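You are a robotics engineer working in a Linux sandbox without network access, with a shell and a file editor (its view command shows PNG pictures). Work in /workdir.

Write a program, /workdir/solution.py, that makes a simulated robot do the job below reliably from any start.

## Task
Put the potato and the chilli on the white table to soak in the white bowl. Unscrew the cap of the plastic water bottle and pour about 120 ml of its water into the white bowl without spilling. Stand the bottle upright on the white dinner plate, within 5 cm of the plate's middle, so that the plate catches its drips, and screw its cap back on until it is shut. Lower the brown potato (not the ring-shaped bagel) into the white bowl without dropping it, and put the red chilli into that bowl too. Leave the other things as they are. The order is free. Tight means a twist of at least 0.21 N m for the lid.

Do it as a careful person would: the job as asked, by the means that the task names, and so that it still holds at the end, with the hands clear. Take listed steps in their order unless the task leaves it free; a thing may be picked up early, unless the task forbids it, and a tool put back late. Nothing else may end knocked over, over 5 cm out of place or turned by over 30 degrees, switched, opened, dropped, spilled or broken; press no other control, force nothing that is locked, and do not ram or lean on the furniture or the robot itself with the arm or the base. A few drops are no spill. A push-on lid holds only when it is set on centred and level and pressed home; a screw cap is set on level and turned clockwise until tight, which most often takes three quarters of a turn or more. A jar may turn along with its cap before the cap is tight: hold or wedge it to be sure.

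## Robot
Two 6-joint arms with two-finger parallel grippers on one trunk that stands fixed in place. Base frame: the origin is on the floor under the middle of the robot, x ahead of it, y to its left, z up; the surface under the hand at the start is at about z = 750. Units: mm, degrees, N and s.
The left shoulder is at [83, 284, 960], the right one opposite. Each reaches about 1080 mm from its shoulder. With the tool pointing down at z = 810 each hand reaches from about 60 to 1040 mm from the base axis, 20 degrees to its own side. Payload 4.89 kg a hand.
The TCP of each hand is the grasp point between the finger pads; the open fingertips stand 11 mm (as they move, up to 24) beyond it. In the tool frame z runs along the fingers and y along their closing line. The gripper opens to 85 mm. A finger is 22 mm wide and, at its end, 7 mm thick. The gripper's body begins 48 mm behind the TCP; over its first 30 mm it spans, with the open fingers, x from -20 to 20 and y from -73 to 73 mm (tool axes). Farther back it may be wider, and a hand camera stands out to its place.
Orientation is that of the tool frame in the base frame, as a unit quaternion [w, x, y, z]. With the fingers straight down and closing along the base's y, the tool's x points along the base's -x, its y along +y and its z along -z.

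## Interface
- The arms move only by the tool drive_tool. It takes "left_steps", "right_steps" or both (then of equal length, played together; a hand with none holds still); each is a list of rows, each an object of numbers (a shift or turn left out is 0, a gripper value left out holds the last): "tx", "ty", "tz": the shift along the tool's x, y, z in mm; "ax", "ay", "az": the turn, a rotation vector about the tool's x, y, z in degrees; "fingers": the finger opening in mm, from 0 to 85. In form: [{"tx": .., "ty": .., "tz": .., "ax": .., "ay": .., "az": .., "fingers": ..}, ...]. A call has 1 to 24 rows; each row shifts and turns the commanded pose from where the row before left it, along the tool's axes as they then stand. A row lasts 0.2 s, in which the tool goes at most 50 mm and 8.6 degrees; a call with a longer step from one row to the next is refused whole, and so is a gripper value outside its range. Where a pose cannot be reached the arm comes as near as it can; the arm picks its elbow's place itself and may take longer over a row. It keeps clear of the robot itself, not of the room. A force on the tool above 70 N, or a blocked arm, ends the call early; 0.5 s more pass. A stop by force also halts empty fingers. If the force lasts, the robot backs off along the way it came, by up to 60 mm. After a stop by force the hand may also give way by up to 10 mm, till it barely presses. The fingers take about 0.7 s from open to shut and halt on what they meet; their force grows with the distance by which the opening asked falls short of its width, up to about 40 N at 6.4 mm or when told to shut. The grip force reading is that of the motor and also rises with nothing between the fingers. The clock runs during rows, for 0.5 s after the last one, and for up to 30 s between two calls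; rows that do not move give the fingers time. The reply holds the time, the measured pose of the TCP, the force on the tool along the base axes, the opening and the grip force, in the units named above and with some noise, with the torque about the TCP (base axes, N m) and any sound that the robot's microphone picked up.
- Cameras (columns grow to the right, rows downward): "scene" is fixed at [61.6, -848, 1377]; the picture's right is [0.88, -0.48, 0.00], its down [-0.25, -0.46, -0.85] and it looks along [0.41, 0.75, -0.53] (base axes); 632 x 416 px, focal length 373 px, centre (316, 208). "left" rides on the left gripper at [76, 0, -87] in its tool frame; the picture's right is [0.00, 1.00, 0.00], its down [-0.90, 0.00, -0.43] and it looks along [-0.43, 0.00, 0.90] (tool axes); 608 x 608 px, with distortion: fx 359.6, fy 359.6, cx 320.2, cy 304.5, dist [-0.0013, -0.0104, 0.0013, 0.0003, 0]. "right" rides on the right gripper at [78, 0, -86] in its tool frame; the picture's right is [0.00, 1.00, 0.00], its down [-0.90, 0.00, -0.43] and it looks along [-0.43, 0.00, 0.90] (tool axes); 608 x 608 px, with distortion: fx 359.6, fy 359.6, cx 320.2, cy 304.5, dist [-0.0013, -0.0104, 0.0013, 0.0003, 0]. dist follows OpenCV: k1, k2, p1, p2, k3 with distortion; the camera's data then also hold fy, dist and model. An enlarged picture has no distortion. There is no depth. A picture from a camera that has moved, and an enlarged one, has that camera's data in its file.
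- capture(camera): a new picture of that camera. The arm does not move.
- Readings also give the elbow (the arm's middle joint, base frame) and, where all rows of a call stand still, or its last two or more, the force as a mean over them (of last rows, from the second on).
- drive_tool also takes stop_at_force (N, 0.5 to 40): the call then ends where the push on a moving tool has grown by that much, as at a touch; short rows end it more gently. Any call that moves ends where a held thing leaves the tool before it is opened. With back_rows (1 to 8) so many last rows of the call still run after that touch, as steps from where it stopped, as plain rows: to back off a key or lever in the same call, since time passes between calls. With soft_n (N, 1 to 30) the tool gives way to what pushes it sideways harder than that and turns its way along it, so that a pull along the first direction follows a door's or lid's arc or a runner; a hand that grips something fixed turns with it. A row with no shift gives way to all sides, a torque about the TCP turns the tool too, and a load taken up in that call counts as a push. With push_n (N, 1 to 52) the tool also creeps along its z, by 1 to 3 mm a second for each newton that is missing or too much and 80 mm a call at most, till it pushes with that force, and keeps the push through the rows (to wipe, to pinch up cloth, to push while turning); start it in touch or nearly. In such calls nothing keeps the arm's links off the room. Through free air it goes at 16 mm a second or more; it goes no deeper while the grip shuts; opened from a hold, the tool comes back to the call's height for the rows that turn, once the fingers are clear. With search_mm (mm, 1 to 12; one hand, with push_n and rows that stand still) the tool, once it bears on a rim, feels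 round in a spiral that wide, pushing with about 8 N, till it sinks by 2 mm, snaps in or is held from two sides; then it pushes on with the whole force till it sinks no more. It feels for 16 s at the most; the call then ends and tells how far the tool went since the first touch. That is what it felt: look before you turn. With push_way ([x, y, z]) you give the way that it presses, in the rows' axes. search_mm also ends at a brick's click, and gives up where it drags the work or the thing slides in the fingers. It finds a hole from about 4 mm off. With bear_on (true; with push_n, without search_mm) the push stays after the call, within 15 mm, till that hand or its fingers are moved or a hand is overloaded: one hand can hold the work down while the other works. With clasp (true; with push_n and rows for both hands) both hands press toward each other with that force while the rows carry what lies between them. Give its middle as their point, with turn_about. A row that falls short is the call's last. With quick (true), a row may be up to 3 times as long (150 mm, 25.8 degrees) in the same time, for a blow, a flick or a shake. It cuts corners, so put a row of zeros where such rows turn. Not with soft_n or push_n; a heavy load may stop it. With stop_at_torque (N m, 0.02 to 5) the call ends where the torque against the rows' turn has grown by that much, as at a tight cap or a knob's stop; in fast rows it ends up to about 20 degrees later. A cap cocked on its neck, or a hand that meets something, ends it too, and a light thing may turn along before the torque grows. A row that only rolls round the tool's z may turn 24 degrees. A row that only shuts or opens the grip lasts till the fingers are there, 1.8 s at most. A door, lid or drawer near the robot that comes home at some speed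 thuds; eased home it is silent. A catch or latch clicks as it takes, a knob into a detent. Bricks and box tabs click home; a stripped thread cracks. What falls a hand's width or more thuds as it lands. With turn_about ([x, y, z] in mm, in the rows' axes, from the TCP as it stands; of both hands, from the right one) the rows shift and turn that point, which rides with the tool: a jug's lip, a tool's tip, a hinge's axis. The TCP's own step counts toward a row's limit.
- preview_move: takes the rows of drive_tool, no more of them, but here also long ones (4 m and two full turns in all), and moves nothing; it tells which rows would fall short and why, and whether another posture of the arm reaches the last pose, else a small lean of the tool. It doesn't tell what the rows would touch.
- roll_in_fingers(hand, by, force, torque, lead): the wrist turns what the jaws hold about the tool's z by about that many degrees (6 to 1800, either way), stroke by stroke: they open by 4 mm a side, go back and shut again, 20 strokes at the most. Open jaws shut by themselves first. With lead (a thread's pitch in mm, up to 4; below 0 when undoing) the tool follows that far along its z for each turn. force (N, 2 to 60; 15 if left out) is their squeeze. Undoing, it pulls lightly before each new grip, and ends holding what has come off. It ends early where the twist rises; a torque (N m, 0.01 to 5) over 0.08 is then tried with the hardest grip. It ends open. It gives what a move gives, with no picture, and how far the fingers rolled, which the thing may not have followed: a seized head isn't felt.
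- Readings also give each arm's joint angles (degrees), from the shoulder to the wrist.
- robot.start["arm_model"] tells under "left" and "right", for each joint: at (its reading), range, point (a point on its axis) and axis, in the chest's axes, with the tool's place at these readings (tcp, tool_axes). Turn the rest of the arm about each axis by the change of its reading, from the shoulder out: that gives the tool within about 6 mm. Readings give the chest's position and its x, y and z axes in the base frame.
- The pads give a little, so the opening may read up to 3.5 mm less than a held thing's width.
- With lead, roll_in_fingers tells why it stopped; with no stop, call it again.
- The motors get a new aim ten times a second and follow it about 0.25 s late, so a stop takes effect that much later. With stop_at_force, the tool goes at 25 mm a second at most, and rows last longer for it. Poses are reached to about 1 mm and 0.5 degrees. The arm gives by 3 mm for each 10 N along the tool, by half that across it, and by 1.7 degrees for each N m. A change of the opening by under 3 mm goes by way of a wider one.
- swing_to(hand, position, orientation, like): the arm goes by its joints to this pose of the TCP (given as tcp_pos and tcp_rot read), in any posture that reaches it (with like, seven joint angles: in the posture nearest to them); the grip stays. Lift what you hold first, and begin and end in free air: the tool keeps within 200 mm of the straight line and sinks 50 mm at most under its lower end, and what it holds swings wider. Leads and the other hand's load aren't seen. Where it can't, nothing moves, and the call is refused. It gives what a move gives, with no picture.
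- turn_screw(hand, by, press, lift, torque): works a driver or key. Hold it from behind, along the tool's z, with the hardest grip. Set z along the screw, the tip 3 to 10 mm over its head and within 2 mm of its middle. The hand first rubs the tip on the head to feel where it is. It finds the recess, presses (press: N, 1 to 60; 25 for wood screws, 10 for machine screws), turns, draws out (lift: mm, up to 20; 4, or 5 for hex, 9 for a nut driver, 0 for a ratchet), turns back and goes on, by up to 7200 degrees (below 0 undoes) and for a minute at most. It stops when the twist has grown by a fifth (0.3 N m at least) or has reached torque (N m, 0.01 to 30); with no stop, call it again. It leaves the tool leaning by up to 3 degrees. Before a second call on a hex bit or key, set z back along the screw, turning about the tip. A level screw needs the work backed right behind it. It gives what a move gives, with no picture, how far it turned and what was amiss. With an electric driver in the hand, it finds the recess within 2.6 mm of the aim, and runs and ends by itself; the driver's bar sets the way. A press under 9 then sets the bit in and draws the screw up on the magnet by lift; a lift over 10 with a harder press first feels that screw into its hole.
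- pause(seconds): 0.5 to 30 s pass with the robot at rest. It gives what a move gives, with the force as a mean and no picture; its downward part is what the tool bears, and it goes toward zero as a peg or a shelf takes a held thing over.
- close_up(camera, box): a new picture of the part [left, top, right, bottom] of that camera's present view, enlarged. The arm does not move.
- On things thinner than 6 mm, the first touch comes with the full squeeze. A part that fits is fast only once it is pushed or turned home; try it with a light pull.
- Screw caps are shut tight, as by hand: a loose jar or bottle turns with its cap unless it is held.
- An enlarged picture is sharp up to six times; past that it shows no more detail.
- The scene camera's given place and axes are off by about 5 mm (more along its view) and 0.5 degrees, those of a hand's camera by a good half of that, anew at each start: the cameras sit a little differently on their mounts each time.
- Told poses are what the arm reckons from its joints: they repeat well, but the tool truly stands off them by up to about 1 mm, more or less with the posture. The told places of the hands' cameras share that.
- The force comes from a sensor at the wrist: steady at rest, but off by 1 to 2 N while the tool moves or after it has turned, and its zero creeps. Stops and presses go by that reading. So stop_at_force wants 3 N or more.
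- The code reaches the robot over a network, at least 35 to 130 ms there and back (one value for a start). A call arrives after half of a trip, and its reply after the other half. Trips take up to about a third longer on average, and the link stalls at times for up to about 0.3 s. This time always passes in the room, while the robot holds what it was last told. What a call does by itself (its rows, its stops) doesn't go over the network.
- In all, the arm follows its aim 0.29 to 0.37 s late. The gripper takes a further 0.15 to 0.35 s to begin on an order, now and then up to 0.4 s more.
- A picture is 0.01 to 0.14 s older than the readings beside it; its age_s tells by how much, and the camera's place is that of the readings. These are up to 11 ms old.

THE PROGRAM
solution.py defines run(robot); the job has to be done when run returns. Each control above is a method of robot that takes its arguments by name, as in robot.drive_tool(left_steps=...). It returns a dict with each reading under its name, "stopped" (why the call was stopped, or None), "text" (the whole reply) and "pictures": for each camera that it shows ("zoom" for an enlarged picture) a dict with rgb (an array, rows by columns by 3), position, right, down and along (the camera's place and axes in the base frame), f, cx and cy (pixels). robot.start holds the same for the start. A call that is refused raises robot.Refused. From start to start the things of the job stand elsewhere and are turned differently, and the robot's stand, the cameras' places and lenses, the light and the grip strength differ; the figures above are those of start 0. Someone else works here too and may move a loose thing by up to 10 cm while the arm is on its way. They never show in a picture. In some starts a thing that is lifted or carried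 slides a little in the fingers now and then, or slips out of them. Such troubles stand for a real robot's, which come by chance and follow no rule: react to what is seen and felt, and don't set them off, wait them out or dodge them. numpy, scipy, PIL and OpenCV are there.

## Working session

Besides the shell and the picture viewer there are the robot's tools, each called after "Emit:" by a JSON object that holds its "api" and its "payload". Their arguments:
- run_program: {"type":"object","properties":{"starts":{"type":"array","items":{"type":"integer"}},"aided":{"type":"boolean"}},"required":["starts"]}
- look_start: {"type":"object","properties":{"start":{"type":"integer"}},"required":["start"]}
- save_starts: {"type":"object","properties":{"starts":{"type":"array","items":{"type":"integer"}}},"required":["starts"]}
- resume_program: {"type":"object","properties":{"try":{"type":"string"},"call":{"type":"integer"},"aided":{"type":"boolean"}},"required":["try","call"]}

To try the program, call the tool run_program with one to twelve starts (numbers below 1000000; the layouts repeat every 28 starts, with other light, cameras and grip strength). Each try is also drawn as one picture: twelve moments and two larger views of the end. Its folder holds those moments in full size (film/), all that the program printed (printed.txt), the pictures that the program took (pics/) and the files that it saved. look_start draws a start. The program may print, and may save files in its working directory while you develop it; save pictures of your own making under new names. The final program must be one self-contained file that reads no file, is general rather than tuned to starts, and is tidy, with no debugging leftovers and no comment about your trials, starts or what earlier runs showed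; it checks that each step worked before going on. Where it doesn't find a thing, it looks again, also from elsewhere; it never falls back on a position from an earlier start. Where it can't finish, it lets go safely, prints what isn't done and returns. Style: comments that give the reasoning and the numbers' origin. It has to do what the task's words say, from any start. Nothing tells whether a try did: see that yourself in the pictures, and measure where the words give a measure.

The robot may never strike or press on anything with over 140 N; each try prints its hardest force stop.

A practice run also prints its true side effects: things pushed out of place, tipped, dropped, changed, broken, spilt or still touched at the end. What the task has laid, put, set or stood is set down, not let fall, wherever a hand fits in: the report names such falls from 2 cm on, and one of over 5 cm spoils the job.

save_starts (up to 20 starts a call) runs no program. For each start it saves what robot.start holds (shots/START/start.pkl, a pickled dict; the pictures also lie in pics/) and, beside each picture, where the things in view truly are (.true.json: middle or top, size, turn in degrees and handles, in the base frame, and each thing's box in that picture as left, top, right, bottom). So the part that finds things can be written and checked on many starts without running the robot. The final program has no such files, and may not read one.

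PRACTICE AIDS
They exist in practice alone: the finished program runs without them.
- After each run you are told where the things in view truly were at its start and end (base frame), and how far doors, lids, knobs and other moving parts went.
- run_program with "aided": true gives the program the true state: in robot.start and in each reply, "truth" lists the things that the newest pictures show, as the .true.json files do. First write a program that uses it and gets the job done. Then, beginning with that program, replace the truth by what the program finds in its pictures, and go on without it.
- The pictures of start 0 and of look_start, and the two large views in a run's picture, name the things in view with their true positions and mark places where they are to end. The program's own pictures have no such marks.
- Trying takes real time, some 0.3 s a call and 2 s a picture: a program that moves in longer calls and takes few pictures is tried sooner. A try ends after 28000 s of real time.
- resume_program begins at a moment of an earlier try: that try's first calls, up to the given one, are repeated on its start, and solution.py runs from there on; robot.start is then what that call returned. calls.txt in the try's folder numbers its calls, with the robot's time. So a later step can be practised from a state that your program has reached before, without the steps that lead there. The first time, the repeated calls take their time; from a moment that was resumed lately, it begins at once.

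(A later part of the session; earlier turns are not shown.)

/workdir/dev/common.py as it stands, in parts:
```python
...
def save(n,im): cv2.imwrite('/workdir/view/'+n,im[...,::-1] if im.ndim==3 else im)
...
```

View /workdir/view/caps_018.png

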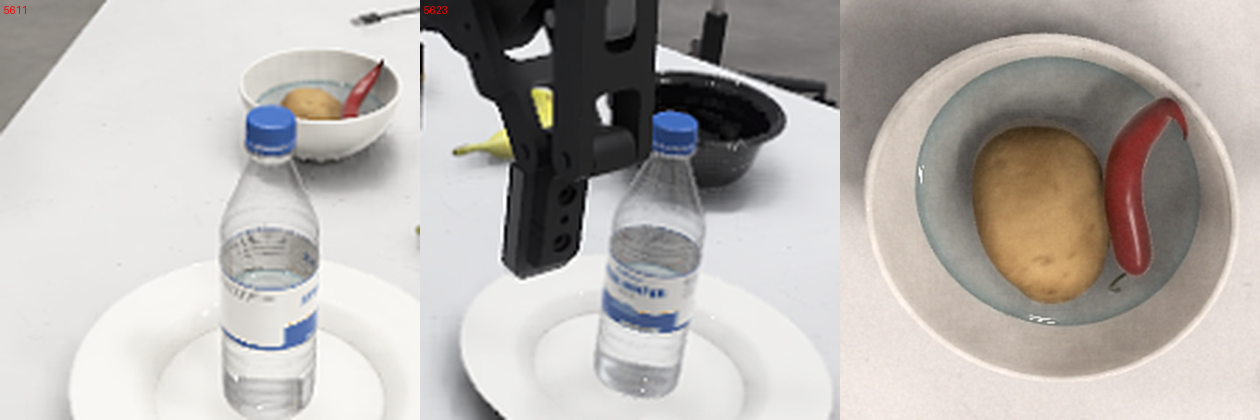

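Emit:
{"api": "run_program", "payload": {"starts": [5624,5625,5626,5627,86421,190733,271828,355113,468025,577215,662607,818181]}}

```text
start 5624: the program ran to its end; ended at 302 s after 143 calls; force stops 0; side effects: none; picture: runs/019_start5624/film.png
truly, at the start (base frame, mm): still water bottle middle [482.0, 33.0, 856.0], turned 99.0 degrees; cereal bowl middle [620.0, 49.0, 784.0], turned 80.0 degrees; dinner plate middle [691.0, -276.0, 762.0], turned -91.0 degrees; potato middle [722.0, 286.0, 774.0], turned 22.0 degrees; chilli middle [782.0, 146.0, 759.0], turned -1.0 degrees; lid middle [482.0, 33.0, 960.0], turned 99.0 degrees; wide usb plug middle [746.0, 388.0, 753.0], turned -140.0 degrees
truly, at the end (base frame, mm): still water bottle middle [687.0, -274.0, 863.0], turned 66.0 degrees; cereal bowl middle [621.0, 51.0, 784.0], turned 79.0 degrees; dinner plate middle [691.0, -276.0, 762.0], turned -91.0 degrees; potato middle [613.0, 61.0, 783.0], turned 1.0 degrees; chilli middle [622.0, 23.0, 787.0], turned -1.0 degrees; lid middle [687.0, -274.0, 966.0], turned 126.0 degrees
truly, parts that move: laptop power button slides from 0 (shut) to 2 (open) mm: -0 at the start, -0 to -0 on the way, -0 at the end
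About 123 ml of water are in the bowl.

start 5625: the program ran to its end; ended at 323 s after 148 calls; force stops 0; side effects: none; picture: runs/019_start5625/film.png
truly, at the start (base frame, mm): still water bottle middle [540.0, 297.0, 856.0], turned 12.0 degrees; cereal bowl middle [616.0, 64.0, 784.0], turned -86.0 degrees; dinner plate middle [576.0, -445.0, 762.0], turned 5.0 degrees; potato middle [833.0, 289.0, 774.0], turned 166.0 degrees; chilli middle [756.0, -143.0, 759.0], turned -146.0 degrees; lid middle [540.0, 297.0, 960.0], turned 12.0 degrees; wide usb plug middle [746.0, 388.0, 753.0], turned -140.0 degrees
truly, at the end (base frame, mm): still water bottle middle [573.0, -441.0, 863.0], turned -73.0 degrees; cereal bowl middle [616.0, 64.0, 784.0], turned -86.0 degrees; dinner plate middle [576.0, -445.0, 762.0], turned 5.0 degrees; potato middle [611.0, 48.0, 784.0], turned 160.0 degrees; chilli middle [625.0, 88.0, 786.0], turned 159.0 degrees; lid middle [573.0, -441.0, 966.0], turned -13.0 degrees; wide usb plug middle [746.0, 388.0, 753.0], turned -140.0 degrees
About 119 ml of water are in the bowl.

start 5626: the program ran to its end; ended at 336 s after 152 calls; force stops 0; side effects: none; picture: runs/019_start5626/film.png
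truly, at the start (base frame, mm): still water bottle middle [607.0, 275.0, 856.0], turned 120.0 degrees; cereal bowl middle [525.0, 13.0, 784.0], turned 48.0 degrees; dinner plate middle [647.0, -313.0, 762.0], turned -63.0 degrees; potato middle [841.0, 292.0, 774.0], turned -160.0 degrees; chilli middle [797.0, 150.0, 759.0], turned 171.0 degrees; lid middle [607.0, 275.0, 960.0], turned 120.0 degrees
truly, at the end (base frame, mm): still water bottle middle [646.0, -312.0, 863.0], turned 61.0 degrees; cereal bowl middle [526.0, 14.0, 784.0], turned 48.0 degrees; dinner plate middle [647.0, -313.0, 762.0], turned -63.0 degrees; potato middle [534.0, 24.0, 782.0], turned 136.0 degrees; chilli middle [509.0, -4.0, 786.0], turned -44.0 degrees; lid middle [646.0, -312.0, 966.0], turned 118.0 degrees
About 120 ml of water are in the bowl.

start 5627: the program ran to its end; ended at 339 s after 153 calls; force stops 0; side effects: none; picture: runs/019_start5627/film.png
truly, at the start (base frame, mm): still water bottle middle [580.0, 132.0, 856.0], turned -135.0 degrees; cereal bowl middle [347.0, -12.0, 784.0], turned -167.0 degrees; dinner plate middle [444.0, -297.0, 762.0], turned -88.0 degrees; potato middle [717.0, 300.0, 774.0], turned 90.0 degrees; chilli middle [887.0, 107.0, 759.0], turned 58.0 degrees; lid middle [580.0, 132.0, 960.0], turned -135.0 degrees; cross screwdriver middle [610.0, 560.0, 765.0], turned 8.0 degrees; wide usb plug middle [546.0, 388.0, 753.0], turned -140.0 degrees; long usb cable middle [838.0, 470.0, 752.0]; laptop power button middle [670.0, 679.0, 759.0], slid to -0.0 (shut 0.0, open 2.0)
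truly, at the end (base frame, mm): still water bottle middle [444.0, -296.0, 863.0], turned 174.0 degrees; cereal bowl middle [350.0, -15.0, 784.0], turned -169.0 degrees; dinner plate middle [444.0, -297.0, 762.0], turned -88.0 degrees; potato middle [353.0, -3.0, 782.0], turned 150.0 degrees; chilli middle [339.0, -39.0, 786.0], turned -24.0 degrees; lid middle [444.0, -296.0, 966.0], turned -126.0 degrees
truly, parts that move: laptop power button slides from 0 (shut) to 2 (open) mm: -0 at the start, -0 to -0 on the way, -0 at the end; clamp release lever turns from 0 (shut) to 20 (open) degrees: -0 at the start, -0 to -0 on the way, -0 at the end
About 125 ml of water are in the bowl.

start 86421: the program ran to its end; ended at 351 s after 156 calls; force stops 0; side effects: none; picture: runs/019_start86421/film.png
truly, at the start (base frame, mm): still water bottle middle [409.0, 242.0, 856.0], turned -104.0 degrees; cereal bowl middle [584.0, -79.0, 784.0], turned 3.0 degrees; dinner plate middle [470.0, -335.0, 762.0], turned -105.0 degrees; potato middle [706.0, 275.0, 774.0], turned 100.0 degrees; chilli middle [908.0, 114.0, 759.0], turned -12.0 degrees; lid middle [409.0, 242.0, 960.0], turned -104.0 degrees; wide usb plug middle [596.0, 338.0, 753.0], turned -140.0 degrees; cross screwdriver middle [660.0, 510.0, 765.0], turned 8.0 degrees; raisin bagel middle [760.0, 93.0, 769.0]; banana middle [795.0, -108.0, 766.0]
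truly, at the end (base frame, mm): still water bottle middle [468.0, -335.0, 863.0], turned 174.0 degrees; cereal bowl middle [584.0, -79.0, 784.0], turned 3.0 degrees; dinner plate middle [470.0, -335.0, 762.0], turned -105.0 degrees; potato middle [593.0, -71.0, 783.0], turned 139.0 degrees; chilli middle [567.0, -99.0, 786.0], turned -43.0 degrees; lid middle [468.0, -335.0, 966.0], turned -126.0 degrees; wide usb plug middle [596.0, 338.0, 753.0], turned -140.0 degrees; cross screwdriver middle [660.0, 510.0, 765.0], turned 8.0 degrees
truly, parts that move: laptop lid turns from 0 (shut) to 125 (open) degrees: 108.1 at the start, 108.1 to 108.1 on the way, 108.1 at the end; laptop power button slides from 0 (shut) to 2 (open) mm: -0 at the start, -0 to -0 on the way, -0 at the end
About 115 ml of water are in the bowl.

start 190733: the program ran to its end; ended at 323 s after 151 calls; force stops 0; side effects: none; picture: runs/019_start190733/film.png
truly, at the start (base frame, mm): still water bottle middle [540.0, 297.0, 856.0], turned 12.0 degrees; cereal bowl middle [616.0, 64.0, 784.0], turned -86.0 degrees; dinner plate middle [576.0, -445.0, 762.0], turned 5.0 degrees; potato middle [833.0, 289.0, 774.0], turned 166.0 degrees; chilli middle [756.0, -143.0, 759.0], turned -146.0 degrees; lid middle [540.0, 297.0, 960.0], turned 12.0 degrees; wide usb plug middle [746.0, 388.0, 753.0], turned -140.0 degrees
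truly, at the end (base frame, mm): still water bottle middle [576.0, -442.0, 863.0], turned -74.0 degrees; cereal bowl middle [616.0, 62.0, 784.0], turned -86.0 degrees; dinner plate middle [576.0, -445.0, 762.0], turned 5.0 degrees; potato middle [614.0, 54.0, 782.0], turned 164.0 degrees; chilli middle [626.0, 91.0, 789.0], turned 155.0 degrees; lid middle [576.0, -442.0, 966.0], turned -14.0 degrees; wide usb plug middle [746.0, 388.0, 753.0], turned -140.0 degrees
About 122 ml of water are in the bowl.

start 271828: the program ran to its end; ended at 326 s after 143 calls; force stops 0; side effects: none; picture: runs/019_start271828/film.png
truly, at the start (base frame, mm): still water bottle middle [550.0, 79.0, 856.0], turned -89.0 degrees; cereal bowl middle [711.0, -59.0, 784.0], turned -113.0 degrees; dinner plate middle [603.0, -368.0, 762.0], turned 19.0 degrees; potato middle [605.0, 237.0, 774.0], turned -13.0 degrees; chilli middle [947.0, 12.0, 759.0], turned -2.0 degrees; lid middle [550.0, 79.0, 960.0], turned -89.0 degrees
truly, at the end (base frame, mm): still water bottle middle [600.0, -365.0, 863.0], turned -139.0 degrees; cereal bowl middle [709.0, -59.0, 784.0], turned -113.0 degrees; dinner plate middle [603.0, -368.0, 762.0], turned 19.0 degrees; potato middle [698.0, -63.0, 783.0], turned -75.0 degrees; chilli middle [734.0, -54.0, 786.0], turned 102.0 degrees; lid middle [600.0, -365.0, 966.0], turned -79.0 degrees
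About 119 ml of water are in the bowl.

start 355113: the program ran to its end; ended at 315 s after 147 calls; force stops 0; side effects: none; picture: runs/019_start355113/film.png
truly, at the start (base frame, mm): still water bottle middle [702.0, 302.0, 856.0], turned 2.0 degrees; cereal bowl middle [586.0, 107.0, 784.0], turned 120.0 degrees; dinner plate middle [793.0, -335.0, 762.0], turned 105.0 degrees; potato middle [1043.0, 211.0, 774.0], turned 1.0 degrees; chilli middle [827.0, 72.0, 759.0], turned 132.0 degrees; lid middle [702.0, 302.0, 960.0], turned 2.0 degrees
truly, at the end (base frame, mm): still water bottle middle [781.0, -324.0, 863.0], turned -56.0 degrees; cereal bowl middle [586.0, 107.0, 784.0], turned 120.0 degrees; dinner plate middle [793.0, -335.0, 762.0], turned 105.0 degrees; potato middle [571.0, 111.0, 785.0], turned 20.0 degrees; chilli middle [602.0, 87.0, 786.0], turned 34.0 degrees; lid middle [781.0, -324.0, 966.0], turned 4.0 degrees
truly, parts that move: laptop power button slides from 0 (shut) to 2 (open) mm: -0 at the start, -0 to -0 on the way, -0 at the end
About 116 ml of water are in the bowl.

start 468025: the program ran to its end; ended at 317 s after 142 calls; force stops 0; side effects: none; picture: runs/019_start468025/film.png
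truly, at the start (base frame, mm): still water bottle middle [282.0, 244.0, 856.0], turned -135.0 degrees; cereal bowl middle [481.0, 98.0, 784.0], turned 83.0 degrees; dinner plate middle [376.0, -226.0, 762.0], turned 79.0 degrees; potato middle [634.0, 261.0, 774.0], turned 101.0 degrees; chilli middle [874.0, 164.0, 759.0], turned -57.0 degrees; lid middle [282.0, 244.0, 960.0], turned -135.0 degrees; wide usb plug middle [546.0, 388.0, 753.0], turned -140.0 degrees; cross screwdriver middle [610.0, 560.0, 765.0], turned 8.0 degrees
truly, at the end (base frame, mm): still water bottle middle [378.0, -226.0, 863.0], turned -134.0 degrees; cereal bowl middle [483.0, 97.0, 784.0], turned 83.0 degrees; dinner plate middle [376.0, -226.0, 762.0], turned 79.0 degrees; potato middle [494.0, 92.0, 783.0], turned 59.0 degrees; chilli middle [458.0, 107.0, 786.0], turned -116.0 degrees; lid middle [378.0, -226.0, 966.0], turned -76.0 degrees; apple middle [720.0, -540.0, 783.0], turned 30.0 degrees
truly, parts that move: laptop power button slides from 0 (shut) to 2 (open) mm: -0 at the start, -0 to -0 on the way, -0 at the end; clamp release lever turns from 0 (shut) to 20 (open) degrees: -0 at the start, -0 to -0 on the way, -0 at the end
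About 116 ml of water are in the bowl.

start 577215: the program ran to its end; ended at 329 s after 159 calls; force stops 0; side effects: none; picture: runs/019_start577215/film.png
truly, at the start (base frame, mm): still water bottle middle [794.0, 207.0, 856.0], turned -40.0 degrees; cereal bowl middle [542.0, 26.0, 784.0], turned 82.0 degrees; dinner plate middle [701.0, -315.0, 762.0], turned -1.0 degrees; potato middle [582.0, 443.0, 774.0], turned 8.0 degrees; chilli middle [799.0, 29.0, 759.0], turned -110.0 degrees; lid middle [794.0, 207.0, 960.0], turned -40.0 degrees
truly, at the end (base frame, mm): still water bottle middle [700.0, -311.0, 863.0], turned -84.0 degrees; cereal bowl middle [542.0, 27.0, 784.0], turned 83.0 degrees; dinner plate middle [701.0, -315.0, 762.0], turned -1.0 degrees; potato middle [547.0, 37.0, 782.0], turned -33.0 degrees; chilli middle [522.0, 9.0, 786.0], turned -49.0 degrees; wide usb plug middle [746.0, 438.0, 753.0], turned -140.0 degrees
truly, parts that move: laptop power button slides from 0 (shut) to 2 (open) mm: -0 at the start, -0 to -0 on the way, -0 at the end
About 118 ml of water are in the bowl.

start 662607: the program ran to its end; ended at 330 s after 155 calls; force stops 0; side effects: none; picture: runs/019_start662607/film.png
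truly, at the start (base frame, mm): still water bottle middle [394.0, -76.0, 856.0], turned -155.0 degrees; cereal bowl middle [437.0, 99.0, 784.0], turned -124.0 degrees; dinner plate middle [581.0, -374.0, 762.0], turned 88.0 degrees; potato middle [518.0, 328.0, 774.0], turned 171.0 degrees; chilli middle [988.0, -54.0, 759.0], turned 34.0 degrees; lid middle [394.0, -76.0, 960.0], turned -155.0 degrees; wide usb plug middle [646.0, 288.0, 753.0], turned -140.0 degrees
truly, at the end (base frame, mm): still water bottle middle [585.0, -376.0, 863.0], turned 175.0 degrees; cereal bowl middle [437.0, 97.0, 784.0], turned -124.0 degrees; dinner plate middle [581.0, -374.0, 762.0], turned 88.0 degrees; potato middle [443.0, 89.0, 783.0], turned 169.0 degrees; chilli middle [438.0, 127.0, 788.0], turned 174.0 degrees; lid middle [585.0, -376.0, 966.0], turned -136.0 degrees; wide usb plug middle [646.0, 288.0, 753.0], turned -140.0 degrees
truly, parts that move: laptop power button slides from 0 (shut) to 2 (open) mm: -0 at the start, -0 to -0 on the way, -0 at the end
About 120 ml of water are in the bowl.

start 818181: the program ran to its end; ended at 330 s after 156 calls; force stops 0; side effects: none; picture: runs/019_start818181/film.png
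truly, at the start (base frame, mm): still water bottle middle [485.0, 236.0, 856.0], turned 139.0 degrees; cereal bowl middle [595.0, 29.0, 784.0], turned 92.0 degrees; dinner plate middle [619.0, -313.0, 762.0], turned 20.0 degrees; potato middle [696.0, 300.0, 774.0], turned 4.0 degrees; chilli middle [788.0, 188.0, 759.0], turned 153.0 degrees; lid middle [485.0, 236.0, 960.0], turned 139.0 degrees
truly, at the end (base frame, mm): still water bottle middle [620.0, -318.0, 863.0], turned 81.0 degrees; cereal bowl middle [596.0, 27.0, 784.0], turned 91.0 degrees; dinner plate middle [619.0, -313.0, 762.0], turned 20.0 degrees; potato middle [597.0, 16.0, 782.0], turned 2.0 degrees; chilli middle [596.0, 52.0, 787.0], turned 178.0 degrees; lid middle [620.0, -318.0, 966.0], turned 140.0 degrees; cross screwdriver middle [810.0, 560.0, 765.0], turned 8.0 degrees
About 128 ml of water are in the bowl.
```

```bash
cd /workdir; md5sum solution.py runs/016_start5600/solution.py runs/019_start818181/solution.py; grep -n "open(\|pickle\|truth\|imwrite\|TODO" solution.py; python3 - <<'EOF'
import glob
from PIL import Image, ImageDraw
ds = sorted(glob.glob('/workdir/runs/019_start*'))
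W, H = 427, 267
sheet = Image.new('RGB', (3 * W, 4 * H))
for i, d in enumerate(ds):
    im = Image.open(sorted(glob.glob(d + '/film/*.png'))[-1]).convert('RGB').resize((W, H), Image.LANCZOS)
    ImageDraw.Draw(im).text((4, 4), d.split('start')[-1], fill=(255, 0, 0))
    sheet.paste(im, (i % 3 * W, i // 3 * H))
sheet.save('/workdir/view/ends_019.png')
sheet = Image.new('RGB', (4 * 320, 3 * 320))
for i, d in enumerate(ds):
    fs = sorted(glob.glob(d + '/pics/*.png'))
    im = Image.open(fs[-1]).convert('RGB').resize((320, 320))
    ImageDraw.Draw(im).text((4, 4), d.split('start')[-1], fill=(255, 0, 0))
    sheet.paste(im, (i % 4 * 320, i // 4 * 320))
sheet.save('/workdir/view/bowls_019.png')
EOF
```

```text
40e8a67f9097f639a62a79829e1d47b6  solution.py
40e8a67f9097f639a62a79829e1d47b6  runs/016_start5600/solution.py
40e8a67f9097f639a62a79829e1d47b6  runs/019_start818181/solution.py
```

View /workdir/view/bowls_019.png

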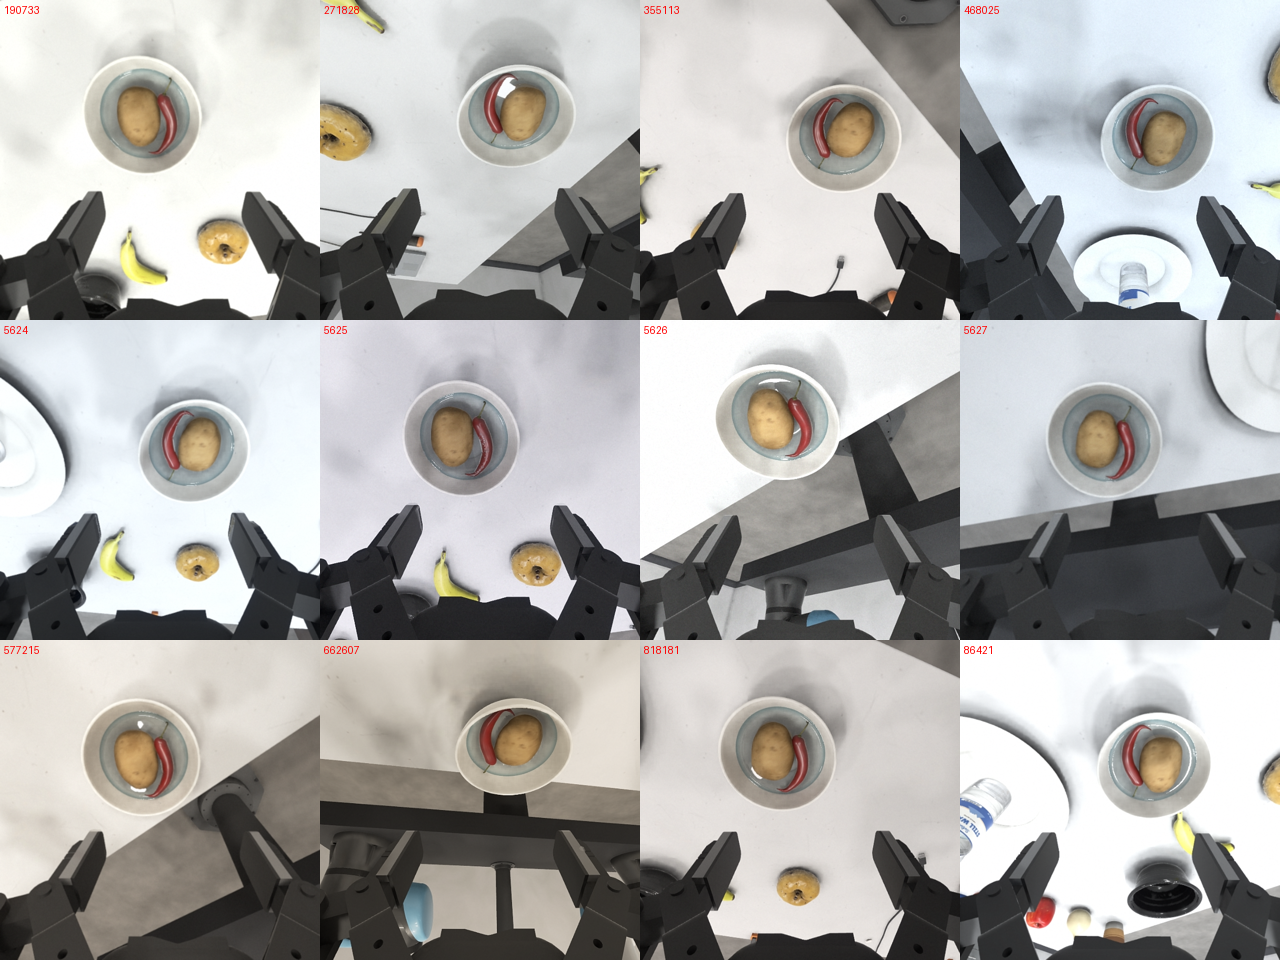

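View /workdir/view/ends_019.png

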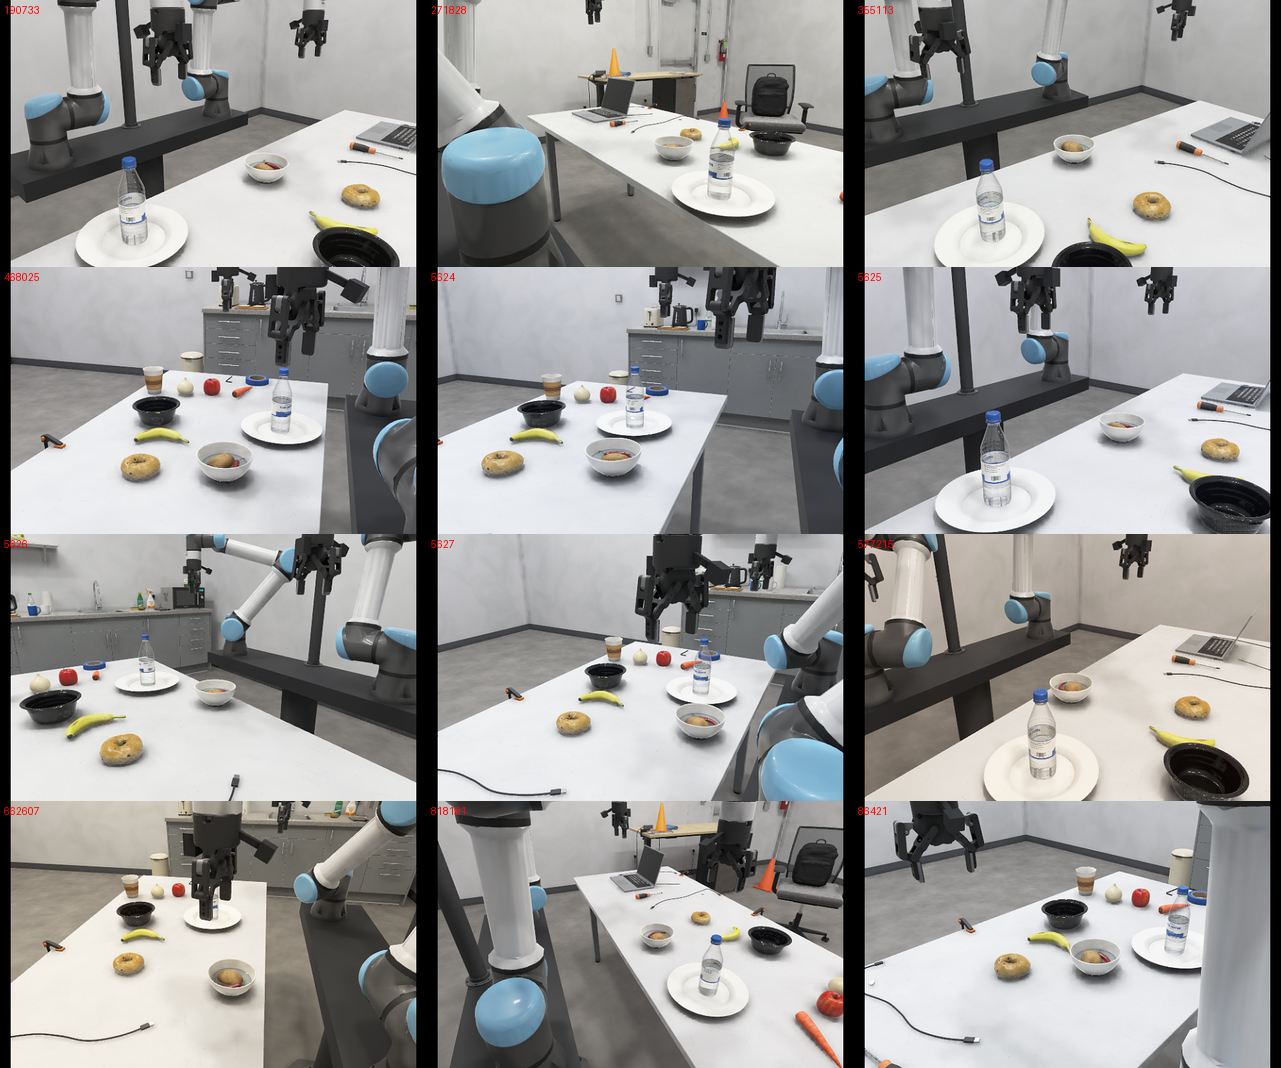

